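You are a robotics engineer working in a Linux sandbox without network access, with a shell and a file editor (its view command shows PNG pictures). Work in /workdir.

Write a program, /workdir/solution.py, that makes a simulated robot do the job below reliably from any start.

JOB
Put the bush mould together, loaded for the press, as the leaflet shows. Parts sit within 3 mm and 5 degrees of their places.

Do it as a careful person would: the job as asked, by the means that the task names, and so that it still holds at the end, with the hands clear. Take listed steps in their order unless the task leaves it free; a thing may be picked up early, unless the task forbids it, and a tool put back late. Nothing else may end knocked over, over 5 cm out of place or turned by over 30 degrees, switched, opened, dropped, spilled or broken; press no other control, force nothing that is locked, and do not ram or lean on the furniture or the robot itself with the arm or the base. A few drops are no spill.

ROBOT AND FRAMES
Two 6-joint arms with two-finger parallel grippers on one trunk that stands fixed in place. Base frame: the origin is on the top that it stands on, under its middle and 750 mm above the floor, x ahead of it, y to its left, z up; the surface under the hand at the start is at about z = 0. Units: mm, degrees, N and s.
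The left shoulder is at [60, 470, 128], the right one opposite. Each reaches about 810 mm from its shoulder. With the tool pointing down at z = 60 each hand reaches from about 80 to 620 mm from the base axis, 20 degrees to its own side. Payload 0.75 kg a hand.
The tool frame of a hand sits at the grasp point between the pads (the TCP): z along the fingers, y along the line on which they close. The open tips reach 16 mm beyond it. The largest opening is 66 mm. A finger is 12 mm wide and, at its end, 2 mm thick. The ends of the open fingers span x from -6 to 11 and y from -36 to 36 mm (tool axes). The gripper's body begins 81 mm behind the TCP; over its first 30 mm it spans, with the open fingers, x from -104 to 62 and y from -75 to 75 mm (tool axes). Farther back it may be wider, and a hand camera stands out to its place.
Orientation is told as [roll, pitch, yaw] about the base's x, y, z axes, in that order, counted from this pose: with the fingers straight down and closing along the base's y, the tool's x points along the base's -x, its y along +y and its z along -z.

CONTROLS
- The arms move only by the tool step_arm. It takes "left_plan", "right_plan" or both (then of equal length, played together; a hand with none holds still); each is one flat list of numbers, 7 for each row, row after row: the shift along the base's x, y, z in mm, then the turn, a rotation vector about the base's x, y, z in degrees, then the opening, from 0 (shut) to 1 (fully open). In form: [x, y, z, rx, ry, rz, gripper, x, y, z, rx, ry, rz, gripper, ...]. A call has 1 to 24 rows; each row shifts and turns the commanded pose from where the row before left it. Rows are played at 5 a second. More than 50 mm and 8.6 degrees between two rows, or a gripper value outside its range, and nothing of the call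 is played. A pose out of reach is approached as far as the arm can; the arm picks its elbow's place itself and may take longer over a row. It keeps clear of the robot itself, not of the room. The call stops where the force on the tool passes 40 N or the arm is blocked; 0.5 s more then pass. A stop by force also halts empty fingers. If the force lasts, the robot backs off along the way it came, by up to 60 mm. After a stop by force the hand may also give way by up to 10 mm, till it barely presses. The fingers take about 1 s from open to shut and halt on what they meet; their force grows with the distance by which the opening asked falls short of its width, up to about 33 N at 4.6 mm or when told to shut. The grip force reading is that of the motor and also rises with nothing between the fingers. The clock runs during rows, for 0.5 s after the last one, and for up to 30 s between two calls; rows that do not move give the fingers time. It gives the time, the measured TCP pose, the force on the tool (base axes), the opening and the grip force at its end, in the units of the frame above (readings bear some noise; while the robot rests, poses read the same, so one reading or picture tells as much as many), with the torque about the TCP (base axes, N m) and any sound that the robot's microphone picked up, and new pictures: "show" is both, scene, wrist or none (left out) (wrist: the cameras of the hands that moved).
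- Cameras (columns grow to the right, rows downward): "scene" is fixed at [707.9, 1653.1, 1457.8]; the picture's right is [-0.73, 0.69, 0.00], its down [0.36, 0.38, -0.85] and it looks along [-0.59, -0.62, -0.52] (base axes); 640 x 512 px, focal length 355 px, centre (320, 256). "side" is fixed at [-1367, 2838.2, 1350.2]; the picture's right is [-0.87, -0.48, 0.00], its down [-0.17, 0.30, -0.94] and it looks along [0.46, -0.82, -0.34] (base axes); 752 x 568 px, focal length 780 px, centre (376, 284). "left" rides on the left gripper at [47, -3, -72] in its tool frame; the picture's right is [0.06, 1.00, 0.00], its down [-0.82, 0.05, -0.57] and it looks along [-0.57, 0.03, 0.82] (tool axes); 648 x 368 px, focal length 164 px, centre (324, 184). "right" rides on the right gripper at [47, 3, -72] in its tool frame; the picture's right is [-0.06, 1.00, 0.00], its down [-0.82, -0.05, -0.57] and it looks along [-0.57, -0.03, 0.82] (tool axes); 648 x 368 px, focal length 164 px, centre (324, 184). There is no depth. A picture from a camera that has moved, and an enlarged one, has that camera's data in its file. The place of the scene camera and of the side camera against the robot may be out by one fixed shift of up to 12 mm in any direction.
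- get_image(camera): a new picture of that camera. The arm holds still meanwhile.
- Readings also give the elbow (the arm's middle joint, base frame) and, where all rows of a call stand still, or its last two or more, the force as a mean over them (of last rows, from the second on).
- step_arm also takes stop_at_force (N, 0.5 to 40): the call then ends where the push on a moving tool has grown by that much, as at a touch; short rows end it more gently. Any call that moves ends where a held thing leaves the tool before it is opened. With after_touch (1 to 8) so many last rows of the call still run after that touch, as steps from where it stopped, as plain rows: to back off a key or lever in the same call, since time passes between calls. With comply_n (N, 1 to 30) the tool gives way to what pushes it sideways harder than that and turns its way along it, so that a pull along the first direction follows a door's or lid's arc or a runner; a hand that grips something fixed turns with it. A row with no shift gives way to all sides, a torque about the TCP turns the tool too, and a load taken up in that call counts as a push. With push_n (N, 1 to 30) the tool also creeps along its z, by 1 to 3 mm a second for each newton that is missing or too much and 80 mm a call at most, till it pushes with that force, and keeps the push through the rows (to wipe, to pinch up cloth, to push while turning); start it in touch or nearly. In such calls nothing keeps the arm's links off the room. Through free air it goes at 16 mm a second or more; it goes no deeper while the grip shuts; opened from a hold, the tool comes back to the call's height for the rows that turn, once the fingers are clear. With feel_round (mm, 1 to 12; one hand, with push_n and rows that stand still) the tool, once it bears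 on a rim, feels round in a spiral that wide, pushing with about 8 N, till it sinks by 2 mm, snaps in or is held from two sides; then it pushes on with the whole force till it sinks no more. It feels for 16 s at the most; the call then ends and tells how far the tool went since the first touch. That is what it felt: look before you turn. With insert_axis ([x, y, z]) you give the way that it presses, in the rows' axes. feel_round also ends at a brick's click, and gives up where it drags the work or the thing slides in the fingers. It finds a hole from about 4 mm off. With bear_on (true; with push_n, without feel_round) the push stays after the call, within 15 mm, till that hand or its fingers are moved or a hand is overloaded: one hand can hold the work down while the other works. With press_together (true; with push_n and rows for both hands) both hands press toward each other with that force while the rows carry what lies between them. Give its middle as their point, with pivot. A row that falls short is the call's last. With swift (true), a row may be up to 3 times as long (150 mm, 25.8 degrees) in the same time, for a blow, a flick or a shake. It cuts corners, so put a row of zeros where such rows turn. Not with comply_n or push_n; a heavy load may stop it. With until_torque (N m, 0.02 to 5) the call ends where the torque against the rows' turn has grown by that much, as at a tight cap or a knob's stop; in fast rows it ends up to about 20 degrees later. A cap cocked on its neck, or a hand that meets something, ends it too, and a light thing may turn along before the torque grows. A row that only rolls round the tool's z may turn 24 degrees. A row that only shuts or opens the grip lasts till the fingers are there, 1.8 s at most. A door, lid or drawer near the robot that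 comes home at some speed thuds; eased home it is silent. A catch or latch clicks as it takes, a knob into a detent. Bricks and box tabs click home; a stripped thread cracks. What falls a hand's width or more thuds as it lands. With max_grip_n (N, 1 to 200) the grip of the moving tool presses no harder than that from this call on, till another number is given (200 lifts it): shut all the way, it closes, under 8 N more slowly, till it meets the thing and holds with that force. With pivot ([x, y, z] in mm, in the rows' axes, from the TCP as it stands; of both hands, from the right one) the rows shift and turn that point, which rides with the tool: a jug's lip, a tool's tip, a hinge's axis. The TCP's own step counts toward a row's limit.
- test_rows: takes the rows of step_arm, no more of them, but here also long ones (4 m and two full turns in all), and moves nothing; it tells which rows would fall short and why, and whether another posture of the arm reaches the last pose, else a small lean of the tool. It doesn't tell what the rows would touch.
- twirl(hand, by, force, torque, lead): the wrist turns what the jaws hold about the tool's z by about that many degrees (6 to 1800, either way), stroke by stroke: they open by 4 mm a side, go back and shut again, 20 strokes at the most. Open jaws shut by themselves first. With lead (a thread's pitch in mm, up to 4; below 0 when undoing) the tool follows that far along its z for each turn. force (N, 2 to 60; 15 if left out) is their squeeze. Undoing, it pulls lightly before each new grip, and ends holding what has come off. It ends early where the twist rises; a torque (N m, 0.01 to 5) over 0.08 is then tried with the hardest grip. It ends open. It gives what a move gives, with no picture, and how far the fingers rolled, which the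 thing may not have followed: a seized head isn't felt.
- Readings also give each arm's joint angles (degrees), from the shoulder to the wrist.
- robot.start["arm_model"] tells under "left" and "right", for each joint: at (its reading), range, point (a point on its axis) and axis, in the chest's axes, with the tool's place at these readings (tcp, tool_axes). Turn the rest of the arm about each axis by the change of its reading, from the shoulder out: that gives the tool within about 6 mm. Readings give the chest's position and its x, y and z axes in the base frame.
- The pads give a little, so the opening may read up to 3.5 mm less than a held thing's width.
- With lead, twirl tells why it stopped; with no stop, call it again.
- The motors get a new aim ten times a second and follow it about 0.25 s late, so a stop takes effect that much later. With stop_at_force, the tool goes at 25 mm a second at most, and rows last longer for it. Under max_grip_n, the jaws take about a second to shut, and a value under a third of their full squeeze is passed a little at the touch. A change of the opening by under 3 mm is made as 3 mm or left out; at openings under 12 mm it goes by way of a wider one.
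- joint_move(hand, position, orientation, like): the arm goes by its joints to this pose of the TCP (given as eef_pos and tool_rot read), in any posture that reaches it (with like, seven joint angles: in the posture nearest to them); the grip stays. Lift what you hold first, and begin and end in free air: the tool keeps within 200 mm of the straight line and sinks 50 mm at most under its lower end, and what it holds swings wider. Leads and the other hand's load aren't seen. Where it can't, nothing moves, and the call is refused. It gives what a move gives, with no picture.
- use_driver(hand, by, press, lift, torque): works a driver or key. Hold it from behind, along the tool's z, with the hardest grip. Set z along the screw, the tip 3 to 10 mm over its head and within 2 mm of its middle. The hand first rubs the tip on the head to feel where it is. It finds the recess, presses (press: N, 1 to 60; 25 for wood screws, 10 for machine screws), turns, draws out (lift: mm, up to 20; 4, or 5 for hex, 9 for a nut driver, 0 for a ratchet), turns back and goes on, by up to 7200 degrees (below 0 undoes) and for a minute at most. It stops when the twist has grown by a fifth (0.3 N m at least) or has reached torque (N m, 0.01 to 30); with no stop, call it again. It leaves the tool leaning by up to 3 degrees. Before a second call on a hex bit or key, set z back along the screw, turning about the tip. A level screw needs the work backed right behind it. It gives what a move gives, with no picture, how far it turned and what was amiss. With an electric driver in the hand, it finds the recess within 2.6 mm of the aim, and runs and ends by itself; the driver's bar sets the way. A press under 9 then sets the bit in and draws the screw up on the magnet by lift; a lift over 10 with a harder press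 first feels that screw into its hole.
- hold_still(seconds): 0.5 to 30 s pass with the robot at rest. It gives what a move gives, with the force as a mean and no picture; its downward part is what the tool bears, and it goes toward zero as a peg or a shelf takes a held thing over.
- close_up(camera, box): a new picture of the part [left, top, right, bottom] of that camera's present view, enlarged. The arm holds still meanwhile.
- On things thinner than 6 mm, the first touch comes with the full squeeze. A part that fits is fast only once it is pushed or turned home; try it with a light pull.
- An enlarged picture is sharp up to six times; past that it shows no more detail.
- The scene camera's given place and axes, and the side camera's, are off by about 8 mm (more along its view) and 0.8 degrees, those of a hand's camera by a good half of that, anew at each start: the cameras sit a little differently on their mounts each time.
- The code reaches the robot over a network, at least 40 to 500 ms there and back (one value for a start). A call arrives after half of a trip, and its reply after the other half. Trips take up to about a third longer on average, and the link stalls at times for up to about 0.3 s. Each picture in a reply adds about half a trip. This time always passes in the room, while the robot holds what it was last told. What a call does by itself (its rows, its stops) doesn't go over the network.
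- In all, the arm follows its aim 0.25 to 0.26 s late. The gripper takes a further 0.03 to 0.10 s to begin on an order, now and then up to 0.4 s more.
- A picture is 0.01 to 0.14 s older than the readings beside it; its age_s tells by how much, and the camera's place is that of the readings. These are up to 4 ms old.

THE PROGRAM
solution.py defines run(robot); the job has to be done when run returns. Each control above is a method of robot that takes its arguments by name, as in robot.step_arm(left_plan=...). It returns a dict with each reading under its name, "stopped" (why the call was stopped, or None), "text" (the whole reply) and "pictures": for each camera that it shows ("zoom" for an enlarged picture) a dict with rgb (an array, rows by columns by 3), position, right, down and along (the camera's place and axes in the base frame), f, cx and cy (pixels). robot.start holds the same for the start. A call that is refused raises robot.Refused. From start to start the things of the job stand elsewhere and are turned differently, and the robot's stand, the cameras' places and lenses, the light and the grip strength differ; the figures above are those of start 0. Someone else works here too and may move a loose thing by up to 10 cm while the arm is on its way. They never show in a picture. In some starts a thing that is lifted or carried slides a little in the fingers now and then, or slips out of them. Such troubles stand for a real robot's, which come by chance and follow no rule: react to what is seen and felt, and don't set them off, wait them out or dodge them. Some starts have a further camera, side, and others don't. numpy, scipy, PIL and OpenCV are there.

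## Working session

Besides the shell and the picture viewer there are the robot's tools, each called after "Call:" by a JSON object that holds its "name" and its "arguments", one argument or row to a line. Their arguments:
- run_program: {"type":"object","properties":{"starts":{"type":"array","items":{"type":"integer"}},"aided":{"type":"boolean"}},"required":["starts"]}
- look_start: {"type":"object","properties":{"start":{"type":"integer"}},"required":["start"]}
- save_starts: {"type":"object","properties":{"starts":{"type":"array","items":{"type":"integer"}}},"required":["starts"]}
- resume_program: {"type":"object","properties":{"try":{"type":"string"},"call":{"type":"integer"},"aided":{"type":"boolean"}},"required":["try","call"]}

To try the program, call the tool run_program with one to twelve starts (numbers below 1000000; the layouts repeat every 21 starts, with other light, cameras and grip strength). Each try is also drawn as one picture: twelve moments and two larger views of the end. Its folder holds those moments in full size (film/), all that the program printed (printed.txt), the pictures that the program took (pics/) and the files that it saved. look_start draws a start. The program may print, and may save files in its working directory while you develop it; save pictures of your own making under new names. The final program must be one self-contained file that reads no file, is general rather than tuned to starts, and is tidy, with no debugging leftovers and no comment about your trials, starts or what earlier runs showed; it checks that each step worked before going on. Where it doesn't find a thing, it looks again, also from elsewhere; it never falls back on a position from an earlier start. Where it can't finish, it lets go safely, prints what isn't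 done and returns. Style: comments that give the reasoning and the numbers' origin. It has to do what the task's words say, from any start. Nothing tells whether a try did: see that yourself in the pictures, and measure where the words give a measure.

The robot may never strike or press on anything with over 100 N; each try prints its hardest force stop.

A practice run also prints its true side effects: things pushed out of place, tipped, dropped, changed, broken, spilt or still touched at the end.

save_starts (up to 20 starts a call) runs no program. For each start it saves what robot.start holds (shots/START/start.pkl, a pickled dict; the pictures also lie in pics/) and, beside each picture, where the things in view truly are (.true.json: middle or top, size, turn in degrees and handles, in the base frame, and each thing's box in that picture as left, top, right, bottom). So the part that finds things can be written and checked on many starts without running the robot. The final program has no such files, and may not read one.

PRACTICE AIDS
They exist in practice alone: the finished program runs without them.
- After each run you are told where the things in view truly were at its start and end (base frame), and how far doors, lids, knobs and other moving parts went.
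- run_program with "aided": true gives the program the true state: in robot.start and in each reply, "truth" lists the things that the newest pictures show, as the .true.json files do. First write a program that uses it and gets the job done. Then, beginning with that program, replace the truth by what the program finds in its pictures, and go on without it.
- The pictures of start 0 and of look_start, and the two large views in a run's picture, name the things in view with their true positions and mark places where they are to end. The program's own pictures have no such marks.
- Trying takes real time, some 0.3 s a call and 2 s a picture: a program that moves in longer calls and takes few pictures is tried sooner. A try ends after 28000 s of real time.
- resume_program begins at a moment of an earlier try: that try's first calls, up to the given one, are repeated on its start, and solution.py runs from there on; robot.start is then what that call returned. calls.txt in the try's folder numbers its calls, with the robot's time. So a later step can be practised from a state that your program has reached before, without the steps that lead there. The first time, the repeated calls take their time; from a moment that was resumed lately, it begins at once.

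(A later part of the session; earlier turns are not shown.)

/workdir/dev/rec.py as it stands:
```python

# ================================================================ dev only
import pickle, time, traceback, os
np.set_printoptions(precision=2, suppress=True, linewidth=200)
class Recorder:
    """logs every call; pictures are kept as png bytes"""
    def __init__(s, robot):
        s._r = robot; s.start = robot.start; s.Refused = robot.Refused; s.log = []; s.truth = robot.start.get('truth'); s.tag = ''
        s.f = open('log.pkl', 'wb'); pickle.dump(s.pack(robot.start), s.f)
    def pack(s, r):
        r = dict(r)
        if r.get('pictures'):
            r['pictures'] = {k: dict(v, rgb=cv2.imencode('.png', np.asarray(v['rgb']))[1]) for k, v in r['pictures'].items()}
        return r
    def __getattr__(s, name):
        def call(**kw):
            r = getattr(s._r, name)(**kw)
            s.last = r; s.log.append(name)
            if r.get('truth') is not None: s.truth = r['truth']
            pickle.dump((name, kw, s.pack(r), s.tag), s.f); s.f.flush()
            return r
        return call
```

View /tmp/v.png

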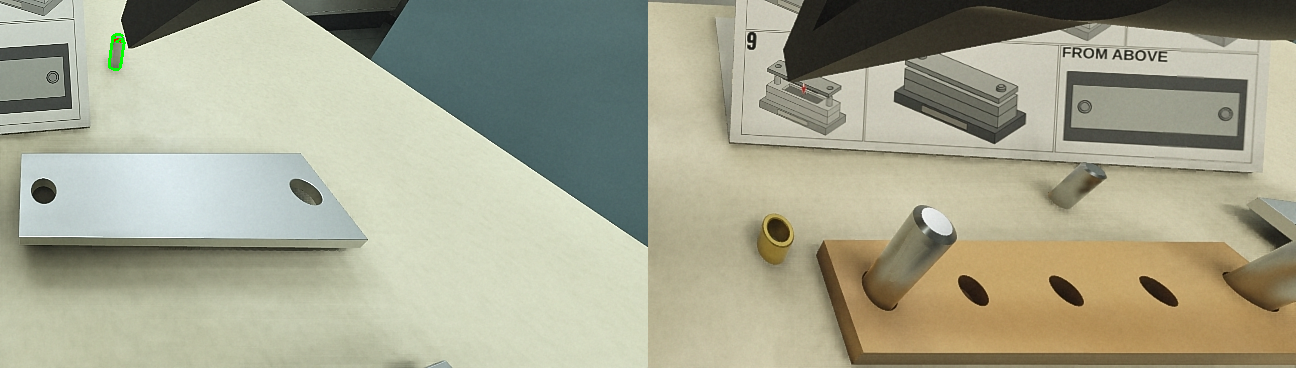

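```bash
cd /workdir && ls -la . src dev tools && wc -l src/*.py && cat build.sh resume.sh
```

```text
.:
total 136
drwxr-xr-x  9 agent agent  4096 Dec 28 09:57 .
drwxr-xr-x 22 root  root   4096 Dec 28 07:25 ..
-rwxr-xr-x  1 agent agent   304 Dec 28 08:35 build.sh
drwxr-xr-x  2 agent agent  4096 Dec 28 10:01 dev
drwxr-xr-x  2 agent agent  4096 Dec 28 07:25 pics
-rwxr-xr-x  1 agent agent   349 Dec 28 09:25 resume.sh
drwxr-xr-x 31 agent agent  4096 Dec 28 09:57 runs
drwxr-xr-x 22 agent agent  4096 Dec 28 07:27 shots
-rw-r--r--  1 agent agent 91176 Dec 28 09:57 solution.py
drwxr-xr-x  2 agent agent  4096 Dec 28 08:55 src
drwxr-xr-x  3 agent agent  4096 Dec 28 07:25 start0
drwxr-xr-x  2 agent agent  4096 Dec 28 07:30 tools

dev:
total 348
drwxr-xr-x 2 agent agent  4096 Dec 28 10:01 .
drwxr-xr-x 9 agent agent  4096 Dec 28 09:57 ..
-rw-r--r-- 1 agent agent 82648 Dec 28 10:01 _all.py
-rw-r--r-- 1 agent agent  1395 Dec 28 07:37 an1.py
-rw-r--r-- 1 agent agent  1446 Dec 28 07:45 an10.py
-rw-r--r-- 1 agent agent   997 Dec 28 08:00 an11.py
-rw-r--r-- 1 agent agent  1118 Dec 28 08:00 an12.py
-rw-r--r-- 1 agent agent  1128 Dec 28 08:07 an13.py
-rw-r--r-- 1 agent agent   635 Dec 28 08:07 an14.py
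-rw-r--r-- 1 agent agent   845 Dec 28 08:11 an15.py
-rw-r--r-- 1 agent agent  2689 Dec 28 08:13 an16.py
-rw-r--r-- 1 agent agent  1952 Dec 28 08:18 an17.py
-rw-r--r-- 1 agent agent   901 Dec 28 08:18 an18.py
-rw-r--r-- 1 agent agent   775 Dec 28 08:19 an19.py
-rw-r--r-- 1 agent agent   582 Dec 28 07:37 an2.py
-rw-r--r-- 1 agent agent  1084 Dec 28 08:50 an20.py
-rw-r--r-- 1 agent agent  1352 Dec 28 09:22 an21.py
-rw-r--r-- 1 agent agent   414 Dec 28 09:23 an22.py
-rw-r--r-- 1 agent agent   886 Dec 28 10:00 an23.py
-rw-r--r-- 1 agent agent   574 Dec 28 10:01 an24.py
-rw-r--r-- 1 agent agent  1061 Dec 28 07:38 an3.py
-rw-r--r-- 1 agent agent  1072 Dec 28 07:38 an4.py
-rw-r--r-- 1 agent agent  2744 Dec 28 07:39 an5.py
-rw-r--r-- 1 agent agent  1554 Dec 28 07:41 an6.py
-rw-r--r-- 1 agent agent  1388 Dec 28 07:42 an7.py
-rw-r--r-- 1 agent agent  1053 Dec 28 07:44 an8.py
-rw-r--r-- 1 agent agent  2474 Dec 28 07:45 an9.py
-rw-r--r-- 1 agent agent   632 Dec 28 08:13 cal_008_start0.pkl
-rw-r--r-- 1 agent agent   632 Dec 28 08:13 cal_008_start2.pkl
-rw-r--r-- 1 agent agent   632 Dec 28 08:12 cal_010_start12.pkl
-rw-r--r-- 1 agent agent   632 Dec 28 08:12 cal_010_start5.pkl
-rw-r--r-- 1 agent agent   632 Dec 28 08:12 cal_010_start7.pkl
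-rw-r--r-- 1 agent agent   632 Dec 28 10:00 cal_016_start0.pkl
-rw-r--r-- 1 agent agent   663 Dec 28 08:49 calls.py
-rw-r--r-- 1 agent agent  2518 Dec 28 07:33 exp_head.py
-rw-r--r-- 1 agent agent  2960 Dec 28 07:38 fit0.py
-rw-r--r-- 1 agent agent  1374 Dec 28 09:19 lag.py
-rw-r--r-- 1 agent agent   791 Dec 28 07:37 lib0.py
-rw-r--r-- 1 agent agent  3918 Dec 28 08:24 offline.py
-rw-r--r-- 1 agent agent  1012 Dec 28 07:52 rec.py
-rw-r--r-- 1 agent agent   277 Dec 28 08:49 replay.py
-rw-r--r-- 1 agent agent   321 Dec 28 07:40 show.py
-rw-r--r-- 1 agent agent   945 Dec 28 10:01 st.py
-rw-r--r-- 1 agent agent  3515 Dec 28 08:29 stock_008_start0.pkl
-rw-r--r-- 1 agent agent  3351 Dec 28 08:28 stock_008_start2.pkl
-rw-r--r-- 1 agent agent  3351 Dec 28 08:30 stock_010_start12.pkl
-rw-r--r-- 1 agent agent  3515 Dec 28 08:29 stock_010_start5.pkl
-rw-r--r-- 1 agent agent  3515 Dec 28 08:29 stock_010_start7.pkl
-rw-r--r-- 1 agent agent  1825 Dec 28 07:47 t1.py
-rw-r--r-- 1 agent agent   711 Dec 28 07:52 t2.py
-rw-r--r-- 1 agent agent  1918 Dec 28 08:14 t3.py
-rw-r--r-- 1 agent agent   629 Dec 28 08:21 t4.py
-rw-r--r-- 1 agent agent   635 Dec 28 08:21 t4b.py
-rw-r--r-- 1 agent agent   889 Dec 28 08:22 t4c.py
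-rw-r--r-- 1 agent agent   788 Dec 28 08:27 t4d.py
-rw-r--r-- 1 agent agent  1078 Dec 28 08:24 t5.py
-rw-r--r-- 1 agent agent  1286 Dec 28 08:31 t6.py
-rw-r--r-- 1 agent agent  1911 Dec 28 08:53 t7.py
-rw-r--r-- 1 agent agent  1830 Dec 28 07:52 tail_collect.py
-rw-r--r-- 1 agent agent   205 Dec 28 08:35 tail_job.py
-rw-r--r-- 1 agent agent  1033 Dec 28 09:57 tail_leaf.py
-rw-r--r-- 1 agent agent  1131 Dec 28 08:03 tail_move.py
-rw-r--r-- 1 agent agent   624 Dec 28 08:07 tail_noise.py
-rw-r--r-- 1 agent agent  1242 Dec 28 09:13 tail_noise2.py
-rw-r--r-- 1 agent agent   407 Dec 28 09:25 tail_resume.py
-rw-r--r-- 1 agent agent  6020 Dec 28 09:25 trace.py

src:
total 108
drwxr-xr-x 2 agent agent  4096 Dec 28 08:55 .
drwxr-xr-x 9 agent agent  4096 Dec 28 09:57 ..
-rw-r--r-- 1 agent agent   274 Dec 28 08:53 00_head.py
-rw-r--r-- 1 agent agent 12741 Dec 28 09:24 10_geom.py
-rw-r--r-- 1 agent agent  3582 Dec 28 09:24 15_parts.py
-rw-r--r-- 1 agent agent 10984 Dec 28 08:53 20_vision.py
-rw-r--r-- 1 agent agent 16588 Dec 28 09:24 30_arm.py
-rw-r--r-- 1 agent agent  3473 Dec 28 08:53 35_room.py
-rw-r--r-- 1 agent agent 11141 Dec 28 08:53 40_bench.py
-rw-r--r-- 1 agent agent 23865 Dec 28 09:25 50_job.py
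-rw-r--r-- 1 agent agent   463 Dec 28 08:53 90_run.py

tools:
total 16
drwxr-xr-x 2 agent agent 4096 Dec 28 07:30 .
drwxr-xr-x 9 agent agent 4096 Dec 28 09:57 ..
-rw-r--r-- 1 agent agent 1677 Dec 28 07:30 lay.py
-rw-r--r-- 1 agent agent  774 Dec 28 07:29 mont.py
   10 src/00_head.py
  307 src/10_geom.py
   80 src/15_parts.py
  204 src/20_vision.py
  314 src/30_arm.py
   84 src/35_room.py
  219 src/40_bench.py
  476 src/50_job.py
   14 src/90_run.py
 1708 total
#!/bin/bash
# build.sh            -> final solution ; build.sh TAIL -> dev build
cd /workdir
if [ -z "$1" ]; then cat src/[0-9]*.py > solution.py; else cat src/[0-9]*.py dev/rec.py dev/trace.py dev/tail_$1.py > solution.py; fi
python3 -m py_compile solution.py && rm -rf __pycache__ && wc -l solution.py
#!/bin/bash
# resume.sh RUN CALL [TAIL] : dev build that goes on from a saved state
cd /workdir
(cat src/[0-9]*.py dev/rec.py dev/trace.py; echo "_run = run"; echo "STATE = '$(base64 -w0 runs/$1/states/$(printf %04d $2).pkl)'"; cat dev/tail_${3:-resume}.py) > solution.py
python3 -m py_compile solution.py && rm -rf __pycache__ && wc -l solution.py
```

```bash
cd /workdir && cat src/00_head.py src/10_geom.py src/15_parts.py
```

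```text
"""Put the bush mould together as its leaflet shows."""
import itertools

import cv2
import numpy as np
from scipy.fft import fft2, ifft2
from scipy.optimize import least_squares, lsq_linear
from scipy.spatial import ConvexHull
from scipy.spatial.transform import Rotation

# ---------------------------------------------------------------- poses (4 x 4, mm, radians)

DEG = np.pi / 180
UP = np.array([0.0, 0.0, 1.0])
FINGERS_DOWN = np.diag([-1.0, 1.0, -1.0])


class Trouble(Exception):
    """A step didn't work; the message says what was seen or felt."""


class Surprise(Trouble):
    """Things don't stand as they were last seen, so the bench has to be looked over again."""


def turn(vector):
    return cv2.Rodrigues(np.array(vector, float))[0]


def pose(R=np.eye(3), p=(0, 0, 0)):
    T = np.eye(4)
    T[:3, :3], T[:3, 3] = R, p
    return T


def flat(x, y, z=0.0, yaw=0.0):
    return pose(turn(yaw * UP), (x, y, z))


def inverse(T):
    return pose(T[:3, :3].T, -T[:3, :3].T @ T[:3, 3])


def apply(T, points):
    return np.asarray(points, float) @ T[:3, :3].T + T[:3, 3]


def nudge(T, x):
    """T turned about its own origin by x[:3] and shifted by x[3:], both in the outer axes."""
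    return pose(turn(x[:3]) @ T[:3, :3], T[:3, 3] + x[3:])


def shifted(T, shift):
    return pose(T[:3, :3], T[:3, 3] + shift)


def gap(A, B):
    """The nudge that takes B to A."""
    R = Rotation.from_matrix(A[:3, :3] @ B[:3, :3].T)
    return np.r_[R.as_rotvec(), A[:3, 3] - B[:3, 3]]


def norm(v):
    return float(np.linalg.norm(v))


def unit(v):
    return v / np.maximum(np.linalg.norm(v, axis=-1, keepdims=True), 1e-9)


def yaw_of(T):
    return np.arctan2(T[1, 0], T[0, 0])


def tilt_of(T):
    """Angle between a body's z and the vertical, whichever end is up."""
    return np.arccos(min(1.0, abs(T[2, 2])))


def wrap(angle, period=2 * np.pi):
    return (angle + period / 2) % period - period / 2


def facing(T, like):
    """The pose of a thing that is the same turned by 180 degrees, turned to be nearest to `like`."""
    return T if T[:3, 0] @ like[:3, 0] > 0 else T @ flat(0, 0, 0, np.pi)


def attitude(yaw, lean):
    """Tool axes: the camera looks towards `yaw`, and the fingers lean that way by `lean`."""
    return turn(yaw * UP) @ turn([0, -lean, 0]) @ FINGERS_DOWN


# ---------------------------------------------------------------- shapes

class Solid:
    """A convex body as half spaces: for lines of sight and for clearances."""

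    def __init__(self, corners):
        self.corners = np.array(corners, float)
        hull = ConvexHull(self.corners)
        planes = np.unique(hull.equations.round(4), axis=0)
        self.normals, self.offsets = planes[:, :3], planes[:, 3]
        # Points every 7 mm along the hull's edges: nothing here is thin enough to slip between.
        pairs = {pair for face in hull.simplices for pair in itertools.combinations(sorted(face), 2)}
        self.points = np.unique(np.vstack([np.linspace(a, b, int(norm(b - a) / 7) + 2)
                                           for a, b in self.corners[list(pairs)]]).round(1), axis=0)
        self.middle = (self.corners.min(0) + self.corners.max(0)) / 2
        self.radius = np.linalg.norm(self.corners - self.middle, axis=1).max()

    def distance(self, points):
        """Never more than the true distance; negative inside."""
        return (points @ self.normals.T + self.offsets).max(-1)

    def hides(self, eye, points):
        start = self.normals @ eye + self.offsets - 0.3
        slope = (points - eye) @ self.normals.T
        with np.errstate(divide="ignore", invalid="ignore"):
            t = -start / slope
        enter = np.where(slope < 0, t, 0).max(-1)
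        leave = np.where(slope >= 0, t, 1).min(-1)
        # A ray counts as free over its last 2 mm, where things rest on each other.
        return enter < np.minimum(leave, 1 - 2 / np.linalg.norm(points - eye, axis=-1))


def cuboid(xs, ys, zs):
    return Solid(list(itertools.product(xs, ys, zs)))


def post(*sections):
    """The hull of level circles, each given as (x, z, radius)."""
    return Solid([(x + r * np.cos(a), r * np.sin(a), z) for x, z, r in sections for a in np.arange(12) * 30 * DEG])


def solids_of(bodies):
    return [(solid, body.T) for body in bodies for solid in body.shape.solids]


def in_sight(eye, points, solids):
    seen = np.ones(len(points), bool)
    if not (len(points) and solids):
        return seen
    # Only solids whose bounding ball meets a ray need the full test.
    towards = np.array([T[:3, :3] @ solid.middle + T[:3, 3] for solid, T in solids]) - eye
    passing = (towards ** 2).sum(1) - np.maximum((unit(points - eye) @ towards.T).max(0), 0) ** 2
    for (solid, T), square in zip(solids, passing):
        if square < solid.radius ** 2:
            back = inverse(T)
            seen[seen] = ~solid.hides(apply(back, eye), apply(back, points[seen]))
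    return seen


class Shape:
    """What a thing shows as edges in a picture, sampled about every `pitch` mm.

    A sample is a point, the edge's direction there and the outward normals of the two faces
    that meet; it is in view when either face is. Rounded edges move with the eye.
    """

    def __init__(self, pitch):
        self.pitch = pitch
        self.sharp, self.rounded = np.zeros((0, 4, 3)), np.zeros((0, 5, 3))
        self.solids = []

    def _along(self, a, b, *more):
        a, b = np.array(a, float), np.array(b, float)
        count = max(3, int(norm(b - a) / self.pitch))
        points = a + (np.arange(count)[:, None] + 0.5) / count * (b - a)
        return np.stack(np.broadcast_arrays(points, unit(b - a), *map(np.array, more)), 1)

    def line(self, a, b, face, other):
        self.sharp = np.vstack([self.sharp, self._along(a, b, face, other)])

    def fillet(self, a, b, radius, face=(0, 0, 0), other=(0, 0, 0)):
        """A rounded edge round the axis a-b; without faces, both sides of a barrel."""
        for side in (radius, -radius):
            self.rounded = np.vstack([self.rounded, self._along(a, b, face, other, (side, 0, 0))])

    def ring(self, centre, radius, slope=0.0, other=0.0):
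        """A level circle between faces whose normals lie `slope` and `other` out from +z."""
        count = int(np.clip(2 * np.pi * radius / self.pitch, 16, 60))
        a = np.arange(count) * 2 * np.pi / count
        out = np.c_[np.cos(a), np.sin(a), 0 * a]
        faces = [np.sin(s) * out + np.cos(s) * UP for s in (slope, other)]
        self.sharp = np.vstack([self.sharp, np.stack(
            [np.array(centre) + radius * out, np.cross(UP, out), *faces], 1)])

    def box(self, length, width, low, high, foot=True):
        corners = np.array([(1, 1, 0), (1, -1, 0), (-1, -1, 0), (-1, 1, 0)]) * [length / 2, width / 2, 0]
        faces = np.array([(1, 0, 0), (0, -1, 0), (-1, 0, 0), (0, 1, 0)], float)
        for i in range(4):
            a, b = corners[i], corners[(i + 1) % 4]
            self.line(a + high * UP, b + high * UP, UP, faces[i])
            self.line(a + low * UP, a + high * UP, faces[i], faces[i - 1])
            if foot:
                self.line(a + low * UP, b + low * UP, -UP, faces[i])
        self.solids.append(cuboid((-length / 2, length / 2), (-width / 2, width / 2), (low, high)))

    def edges(self, eye):
        """Points and directions of the edges that face `eye` (in the thing's own frame)."""
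        s, r = self.sharp, self.rounded
        sight = unit(eye - s[:, 0])
        facing = np.maximum((sight * s[:, 2]).sum(1), (sight * s[:, 3]).sum(1)) > 0.05
        out = unit(np.cross(r[:, 1], eye - r[:, 0])) * np.sign(r[:, 4, :1])
        radius = np.abs(r[:, 4, :1])
        # Seen from a finite distance the outline lies a little towards the eye.
        across = np.cross(np.cross(r[:, 1], eye - r[:, 0]), r[:, 1])
        out = unit(out + radius * across / ((across ** 2).sum(1, keepdims=True) + 1e-9))
        outline = np.minimum((out * r[:, 2]).sum(1), (out * r[:, 3]).sum(1)) >= 0
        points = np.vstack([s[facing, 0], (r[:, 0] + radius * out)[outline]])
        along = np.vstack([s[facing, 1], r[outline, 1]])
        # An edge within 11 degrees of the line of sight shrinks to a few pixels and tells nothing.
        broadside = np.abs((unit(eye - points) * along).sum(1)) < 0.98
        return points[broadside], along[broadside]

    def corners(self):
        return np.vstack([solid.corners for solid in self.solids] or [self.sharp[:, 0]])


class Assembly(Shape):
    """Bodies that move as one and hide each other's edges."""

    def __init__(self, members):
        super().__init__(0)
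        self.members = members

    def corners(self):
        return np.vstack([apply(body.T, body.shape.corners()) for body in self.members])

    def edges(self, eye):
        found = []
        for body in self.members:
            points, along = body.shape.edges(apply(inverse(body.T), eye))
            points, along = apply(body.T, points), along @ body.T[:3, :3].T
            seen = in_sight(eye, points, solids_of(other for other in self.members if other is not body))
            found.append((points[seen], along[seen]))
        return (np.vstack(column) for column in zip(*found))


class Turned(Shape):
    """A pin or sleeve along z about its middle, the same at both ends."""

    def __init__(self, diameter, length, chamfer, bore=0.0):
        super().__init__(max(1.0, length / 40))
        r, h, self.bore = diameter / 2, length / 2, bore
        for end, slopes in ((1, (0, 45 * DEG, 90 * DEG)), (-1, (180 * DEG, 135 * DEG, 90 * DEG))):
            self.ring((0, 0, end * h), r - chamfer, slopes[0], slopes[1])
            self.ring((0, 0, end * (h - chamfer)), r, slopes[1], slopes[2])
            if bore:
                self.ring((0, 0, end * h), bore / 2 + chamfer, slopes[0], slopes[0])
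                self.ring((0, 0, end * (h - chamfer)), bore / 2, slopes[0], slopes[0])
        self.fillet((0, 0, chamfer - h), (0, 0, h - chamfer), r)
        self.solids.append(post((0, -h, r), (0, h, r)))

    def edges(self, eye):
        """The bore's far end shows through its near one: on a black part, the clearest edge."""
        points, along = super().edges(eye)
        far = self.sharp[(np.abs(np.linalg.norm(self.sharp[:, 0, :2], axis=1) - self.bore / 2) < 0.01)
                         & (self.sharp[:, 0, 2] * eye[2] < 0)]
        rays = eye - far[:, 0]
        near = far[:, 0] - 2 * far[:, 0, 2:] * rays / rays[:, 2:]
        far = far[np.linalg.norm(near[:, :2], axis=1) < self.bore / 2 - 0.3]
        return np.vstack([points, far[:, 0]]), np.vstack([along, far[:, 1]])


def plate_shape(length, width, low, high, holes):
    shape = Shape(3.0)
    shape.box(length, width, low, high)
    shape.pitch = 1.8
    for x, diameter in holes:
        shape.ring((x, 0, high), diameter / 2)
    return shape


def slab_shape(size, radius):
    """A block with rounded edges, about its middle."""
    shape, half = Shape(1.5), np.array(size) / 2
    for i, j, k in ((0, 1, 2), (1, 2, 0), (2, 0, 1)):
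        for a, b in itertools.product((-1, 1), repeat=2):
            along, face, other = np.eye(3)[i], a * np.eye(3)[j], b * np.eye(3)[k]
            middle, reach = (face + other) * (half - radius), along * (half - radius)
            shape.fillet(middle - reach, middle + reach, radius, face, other)
    shape.solids.append(cuboid(*zip(-half, half)))
    return shape


# ---------------------------------------------------------------- the gripper, in the tool frame

MAX_OPENING = 66.0
TIP = np.array([2.9, 0.0, 14.9])    # middle between the fingertips, triangulated from pictures
# A finger's sections as (z, half width, inner y, outer y), y counted from its tip's inner face;
# measured in side views taken by the other hand.
FINGER_SECTIONS = np.array([(16, 6, 0, 2.5), (-4, 12, 1, 11), (-24, 20, 2.5, 21),
                            (-44, 29, 3.5, 25), (-58, 29, 4, 25), (-75, 21, 4, 25)])
FINGER = Solid([(TIP[0] + side * half, y, z) for z, half, inner, outer in FINGER_SECTIONS
                for side in (-1, 1) for y in (inner, outer)])
# Behind the fingers: their rail, the camera, the housing opposite it and the wrist.
HAND = [cuboid((-35, 25), (-75, 75), (-105, -72)), cuboid((25, 62), (-15, 15), (-110, -65)),
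        cuboid((-104, -35), (-25, 25), (-135, -81)), cuboid((-45, 45), (-50, 50), (-240, -105))]


def finger_frames(opening):
    """Where FINGER sits in the tool frame, and its mirror image."""
    return [pose(np.diag([1.0, side, 1.0]), (0, side * opening / 2, 0)) for side in (1, -1)]


def fingertips_shape(opening):
    """The outline of both fingertips as the hand's own camera sees it."""
    shape = Shape(1.0)
    outline = np.array([(-10.66, 2.31, -10), (-2.12, 0, 14.9), (7.92, 0, 14.9),
                        (7.92, 1.52, 14.9), (12.83, 12.71, -10)])
    for frame in finger_frames(opening):
        points = apply(frame, outline)
        for i in (0, 1, 3):
            shape.line(points[i], points[i + 1], -UP, -UP)
    return shape

# ---------------------------------------------------------------- the kit
# Sizes are those of the kit's parts, measured in enlarged pictures to about 0.2 mm.

class Kind:
    """A sort of thing. Its frame is at its middle, z up as it sits in the mould.

    `bite` is how far down from its top the fingertips take it; `weight` is in N.
    """

    def __init__(self, name, shape, bite=0.0, weight=0.0, colour=None, is_round=False):
        self.name, self.shape, self.bite, self.weight = name, shape, bite, weight
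        self.colour, self.is_round = colour, is_round
        self.length, self.width, self.height = np.ptp(shape.corners(), axis=0)
        self.rest = flat(0, 0, -shape.corners()[:, 2].min())


class Body:
    def __init__(self, kind, T):
        self.kind, self.shape, self.T = kind, kind.shape, T


GUIDE_X, CORE_X, CHARGE_X = (86, -86), (47, 0, -47), (27, -27)
HOLE_DEPTH, POT_DEPTH, POT = 16.5, 14.0, (119.5, 37.2)


def holes(xs, diameter):
    return [(x, diameter) for x in xs]


def pot_plate_shape():
    shape, (x, y) = plate_shape(204, 56, -10, 10, holes(GUIDE_X, 17.4)), np.array(POT) / 2
    rim = np.array([(x, y, 10), (x, -y, 10), (-x, -y, 10), (-x, y, 10)])
    for i in range(4):
        shape.line(rim[i - 1], rim[i], UP, UP)
    shape.solids = [cuboid((-102, 102), (-28, 28), (-10, 10 - POT_DEPTH))]
    for side in (1, -1):
        shape.solids += [cuboid((side * x, side * 102), (-28, 28), (-10, 10)),
                         cuboid((-x, x), (side * y, side * 28), (-10, 10))]
    return shape


def plunger_plate_shape():
    shape = plate_shape(204, 56, 1, 11, holes(GUIDE_X, 17.4))
    shape.solids.append(cuboid((-59, 59), (-18, 18), (-11, 1)))
    return shape


def leaflet_shape():
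    """An A3 sheet with a printed frame, leaning back on a prop; x points away from the reader."""
    shape, rise, front = Shape(4.0), unit(np.array([135.0, 0, 265])), (-0.89, 0, 0.45)
    for margin in (0, 8.5):
        ends = [margin * rise + (0, side * (210 - margin), 0) for side in (1, -1)]
        shape.line(*ends, front, front)
        for end in ends:
            shape.line(end, end + 250 * rise, front, front)
    shape.solids.append(Solid([(x, y, z) for x, z in ((-3, 0), (132, 265), (193, 0)) for y in (-213, 213)]))
    return shape


def solid_shape(*solids):
    shape = Shape(0)
    shape.solids = list(solids)
    return shape


BASE = Kind("mould base", plate_shape(220, 90, -12, 12, holes(GUIDE_X, 16.9) + holes(CORE_X, 12.9)))
GUIDE_PIN = Kind("guide pin", Turned(16, 87, 2.5), 20, 1.3, is_round=True)
CORE_PIN = Kind("core pin", Turned(12, 40.5, 1.5), 16, is_round=True)
TUBE = Kind("inner tube", Turned(19, 24, 0.65, 12.6), 14, colour="brass", is_round=True)
SHELL = Kind("outer shell", Turned(36, 24, 0.85, 30.3), 9, colour="black", is_round=True)
CAVITY_PLATE = Kind("cavity plate", plate_shape(204, 56, -12, 12, holes(GUIDE_X, 17.4) + holes(CORE_X, 37.4)), 18, 4.9)
POT_PLATE = Kind("pot plate", pot_plate_shape(), 16, 4.4)
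PLUNGER_PLATE = Kind("plunger plate", plunger_plate_shape(), 14, 4.4)
CHARGE = Kind("rubber charge", slab_shape((52, 29, 12), 3), 7, colour="black")
LEAFLET = Kind("leaflet", leaflet_shape())
BLOCK = Kind("pin block", plate_shape(250, 48, -10, 10, []))
BLOCK_PLACES = [flat(x, 0, -4 + GUIDE_PIN.height / 2) for x in (104, -104)]
MAST = Kind("mast", solid_shape(post((0, 0, 51), (0, 20, 51)), post((0, 0, 45), (-5, 70, 40)),
                                post((0, 50, 30), (-120, 620, 30))))
ARM_FOOT = Kind("arm's foot", solid_shape(post((0, 0, 102), (0, 22, 102)), post((0, 0, 65), (0, 170, 65))))
```

```bash
cd /workdir && cat src/20_vision.py
```

```text
# ---------------------------------------------------------------- pictures

WIDTH, HEIGHT, FOCAL = 648, 368, 163.5      # a hand camera's whole picture
FAINT = 2.5     # grey levels a pixel: an edge this steep counts half (grain is about 0.7)


class View:
    """One picture with the arm's state. Its camera pose follows the arm's calibration."""

    def __init__(self, arm, picture):
        self.arm, self.q, self.opening = arm, arm.q.copy(), arm.opening
        self.f, self.centre = picture["f"], np.array([picture["cx"], picture["cy"]]) - 0.5
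        self.rgb = np.asarray(picture["rgb"])
        self.smooth = cv2.GaussianBlur(self.rgb.astype(np.float32), (0, 0), 0.7)
        self.update()
        # Which pixels show no finger, with room for the camera's place being a little off.
        self.free = np.ones((HEIGHT, WIDTH), np.uint8)
        for frame in finger_frames(self.opening):
            outline = self.project(apply(self.tool @ frame, FINGER.points[FINGER.points[:, 2] > -50]))
            cv2.fillConvexPoly(self.free, cv2.convexHull(outline.astype(np.int32)), 0)
        self.free = cv2.erode(self.free, np.ones((int(self.f / 50) + 3,) * 2))
        self.table = np.percentile(self.smooth[::8, ::8].reshape(-1, 3), 75, axis=0) + 1

    def update(self):
        self.tool = self.arm.tool(self.q)
        self.camera = self.tool @ self.arm.mount

    def pixels(self, local):
        return local[..., :2] / np.maximum(local[..., 2:], 1.0) * self.f + self.centre

    def project(self, points):
        return self.pixels(apply(inverse(self.camera), points))

    def scale(self, points):
        """Pixels to a millimetre at these points."""
        return self.f / np.maximum((points - self.camera[:3, 3]) @ self.camera[:3, 2], 20)

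    def ground(self, uv, height):
        """Where the rays through these pixels meet a level plane (3 m off, near the horizon)."""
        rays = unit(np.c_[(uv - self.centre) / self.f, np.ones(len(uv))]) @ self.camera[:3, :3].T
        return self.camera[:2, 3] + rays[:, :2] * (height - self.camera[2, 3]) / np.minimum(rays[:, 2:], -0.08)

    def covers(self, points):
        local = apply(inverse(self.camera), points)
        uv = self.pixels(local)
        return local[:, 2].max() > 20 and (uv.max(0) > 0).all() and (uv.min(0) < (WIDTH, HEIGHT)).all()

    def sees(self, points, others=()):
        """Which points lie in the picture and behind neither a finger nor one of `others`."""
        uv = self.project(points)
        free = ((uv > 2) & (uv < (WIDTH - 3, HEIGHT - 3))).all(-1)
        fingers = [(FINGER, self.tool @ frame) for frame in finger_frames(self.opening)]
        free[free] = in_sight(self.camera[:3, 3], points[free], fingers + solids_of(others))
        return free

    def samples(self, shape, T, others):
        """The edge points of a shape at T that show here, and their normals in the picture."""
        points, along = shape.edges(apply(inverse(T), self.camera[:3, 3]))
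        points, along = apply(T, points), along @ T[:3, :3].T
        if others is not None:
            seen = self.sees(points, others)
            points, along = points[seen], along[seen]
        uv = self.project(points)
        normals = unit(self.project(points + 0.1 * along) - uv)[:, ::-1] * (1, -1)
        return points, uv, normals

    def tints(self, shape, T, others):
        """Colours within a shape's outline, as shares of the table's (most of any picture)."""
        solid = shape.solids[0]
        points = apply(T, solid.middle + 0.9 * (solid.points - solid.middle))
        points = points[self.sees(points, others)]
        return lookup(self.smooth, self.project(points)[None])[0] / self.table if len(points) else np.zeros((0, 3))

    def edge_peaks(self, uv, normals, reach):
        """Along each normal: the sub-pixel offsets of the edges and how much each counts."""
        steps = np.arange(-reach - 2, reach + 3)[None, :, None]
        profile = sum(lookup(self.smooth, (uv + k * normals[:, ::-1] * (1, -1))[:, None]
                             + steps * normals[:, None]) for k in (-1.5, 0, 1.5)) / 3
        slope = np.sqrt(((profile[:, 2:] - profile[:, :-2]) ** 2).mean(2)) / 2
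        a, b, c = slope[:, :-2], slope[:, 1:-1], slope[:, 2:]
        peak = (b >= a) & (b > c)
        offsets = np.arange(-reach, reach + 1) + peak * 0.5 * (a - c) / np.minimum(a - 2 * b + c, -1e-6)
        # Sharpening puts weaker echoes beside an edge; they count by their share of it.
        echo = b / np.maximum(cv2.dilate(slope, np.ones((1, 7)))[:, 1:-1], 1e-3)
        return offsets, peak * echo * b ** 2 / (b ** 2 + FAINT ** 2)


def lookup(image, uv):
    uv = uv.astype(np.float32)
    return cv2.remap(image, uv[..., 0], uv[..., 1], cv2.INTER_LINEAR, borderMode=cv2.BORDER_REPLICATE)


class Match:
    """A shape's pose in pictures: `score` is the share of its `count` edge points found."""

    def __init__(self, T, score=0.0, count=0, information=None):
        self.T, self.score, self.count, self.information = T, score, count, information

    def merit(self):
        return self.score * self.count / (self.count + 20)


def fit(shape, T, views, spread, reach=2.0, slop=0.25, others=(), prior=None):
    """Pull a shape from T onto the edges in `views`.

    Each sample is drawn to the edges within `reach` mm, then to ever nearer ones, down to
    `slop` mm or a pixel. `spread` is how far the pose may be from `prior` (T if none is given),
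    as a nudge.
    """
    prior = T if prior is None else prior
    stiffness = np.diag(1 / np.square(spread)) if np.ndim(spread) == 1 else np.linalg.inv(spread)
    views = [view for view in views if view.covers(apply(T, shape.corners()))]
    if not views:
        return Match(T)
    scale = np.median([view.scale(T[:3, 3]) for view in views])
    first, last = max(1.0, reach * scale), max(1.0, slop * scale)
    for width in np.r_[np.geomspace(max(first, last), last, int(np.log(first / last + 1) / 0.45) + 2), last]:
        rows = []
        for view in views:
            points, uv, normals = view.samples(shape, T, others)
            if len(points):
                local = apply(inverse(view.camera), points)
                pull = np.c_[normals, -(normals * local[:, :2]).sum(1) / local[:, 2]]
                pull = view.f / local[:, 2:] * pull @ view.camera[:3, :3].T
                rows.append((np.c_[np.cross(points - T[:3, 3], pull), pull],
                             *view.edge_peaks(uv, normals, int(2.5 * width) + 1)))
        if not rows:
            return Match(T)
        J, offsets, strength = (np.vstack(column) for column in zip(*rows))
        x, back = np.zeros(6), gap(prior, T)
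        for _ in range(3):
            w = strength * np.exp(-0.5 * ((offsets - (J @ x)[:, None]) / width) ** 2)
            total = w.sum(1)
            # Neighbouring samples share their errors, so four count as one reading.
            weighted = J.T * (total / (total + 0.2)) / (4 * width ** 2)
            information = weighted @ J
            x = np.linalg.solve(information + stiffness,
                                weighted @ ((w * offsets).sum(1) / (total + 1e-9)) + stiffness @ back)
        T = nudge(T, x)
    return Match(T, float(w.max(1).mean()), len(J), information)


def best(matches):
    """The best of some matches; one that rests on few edge points counts for less."""
    return max(matches, key=Match.merit, default=Match(np.eye(4)))


def edge_map(views, height, low, size, step):
    """The views' edges laid on a level plane, where only those at its height coincide.

    Each is a complex number with twice the gradient's angle, so dark on light is the same as
    light on dark, and a length that saturates at 1, so faint edges count as much as strong ones.
    """
    total, weight = np.zeros(size[::-1], np.complex64), np.full(size[::-1], 1e-3, np.float32)
    for view in views:
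        outline = (view.ground(np.array([(0, 0), (WIDTH, 0), (0, HEIGHT), (WIDTH, HEIGHT)]), height) - low) / step
        (x0, y0), (x1, y1) = (np.clip(v, 0, size).astype(int) for v in (outline.min(0), outline.max(0)))
        if min(x1 - x0, y1 - y0) < 5:
            continue
        x, y = np.meshgrid(low[0] + step * np.arange(x0, x1), low[1] + step * np.arange(y0, y1))
        grid = np.dstack([x, y, np.full_like(x, height)])
        uv, scale = view.project(grid), view.scale(grid)
        blur = 0.7 * step * np.median(scale)
        image = lookup(cv2.GaussianBlur(view.smooth, (0, 0), blur) if blur > 0.8 else view.smooth, uv)
        gx, gy = (cv2.Sobel(image, cv2.CV_32F, i, 1 - i, scale=1 / 8) for i in (1, 0))
        # Near and steep views tell more than far and slanting ones.
        share = cv2.remap(view.free, *np.moveaxis(uv.astype(np.float32), 2, 0), cv2.INTER_NEAREST)
        share = share * (scale * np.abs(unit(grid - view.camera[:3, 3])[..., 2]) ** 2) ** 2
        field = (gx * gx - gy * gy + 2j * gx * gy).mean(2) / ((gx * gx + gy * gy).mean(2) + FAINT ** 2)
        total[y0:y1, x0:x1] += share * field
        weight[y0:y1, x0:x1] += share
    return total / weight


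def candidates(shape, rest, yaws, views, low, high, count):
    """Likely poses of a shape that lies as `rest`, between the corners `low` and `high`: where
    its outline from above best covers the views' edges. `yaws` is the angle it may be turned by."""
    points, along = shape.edges(apply(inverse(rest), (0, 0, 1e4)))
    points, along = apply(rest, points), along @ rest[:3, :3].T
    level = np.abs(along[:, 2]) < 0.1
    top = level & (np.abs(points[:, 2] - np.percentile(points[level, 2], 70, method="nearest")) < 3)
    points, along = points[top], along[top]
    place, normal = points[:, 0] + 1j * points[:, 1], along[:, 1] - 1j * along[:, 0]
    radius = np.abs(place).max()
    step = max(0.8, radius / 45)
    low = np.array(low, float) - radius
    size = np.array([cv2.getOptimalDFTSize(int(v)) for v in (np.array(high) + radius - low) / step])
    spectrum = fft2(edge_map(views, points[:, 2].mean(), low, size, step))
    scores, turns = np.zeros(size[::-1], np.float32), np.zeros(size[::-1])
    # From one turn to the next the outline's far end moves by two cells.
    for yaw in np.arange(0, yaws + 1e-6, 2 * step / radius):
        cells = place * np.exp(1j * yaw) / step
        template = np.zeros(size[::-1], np.complex64)
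        np.add.at(template, (np.rint(cells.imag).astype(int), np.rint(cells.real).astype(int)),
                  (normal * np.exp(1j * yaw)) ** 2 / len(place))
        score = ifft2(spectrum * fft2(template).conj()).real
        turns[score > scores] = yaw
        scores = np.maximum(scores, score)
    rim = int(radius / step)
    peaks = scores >= np.maximum(cv2.dilate(scores, np.ones((9, 9))), 0.12)
    rows, columns = np.array(np.nonzero(peaks[rim:-rim, rim:-rim])) + rim
    return [flat(*(low + step * np.array([columns[i], rows[i]])), 0, turns[rows[i], columns[i]]) @ rest
            for i in np.argsort(-scores[rows, columns])[:count]]
```

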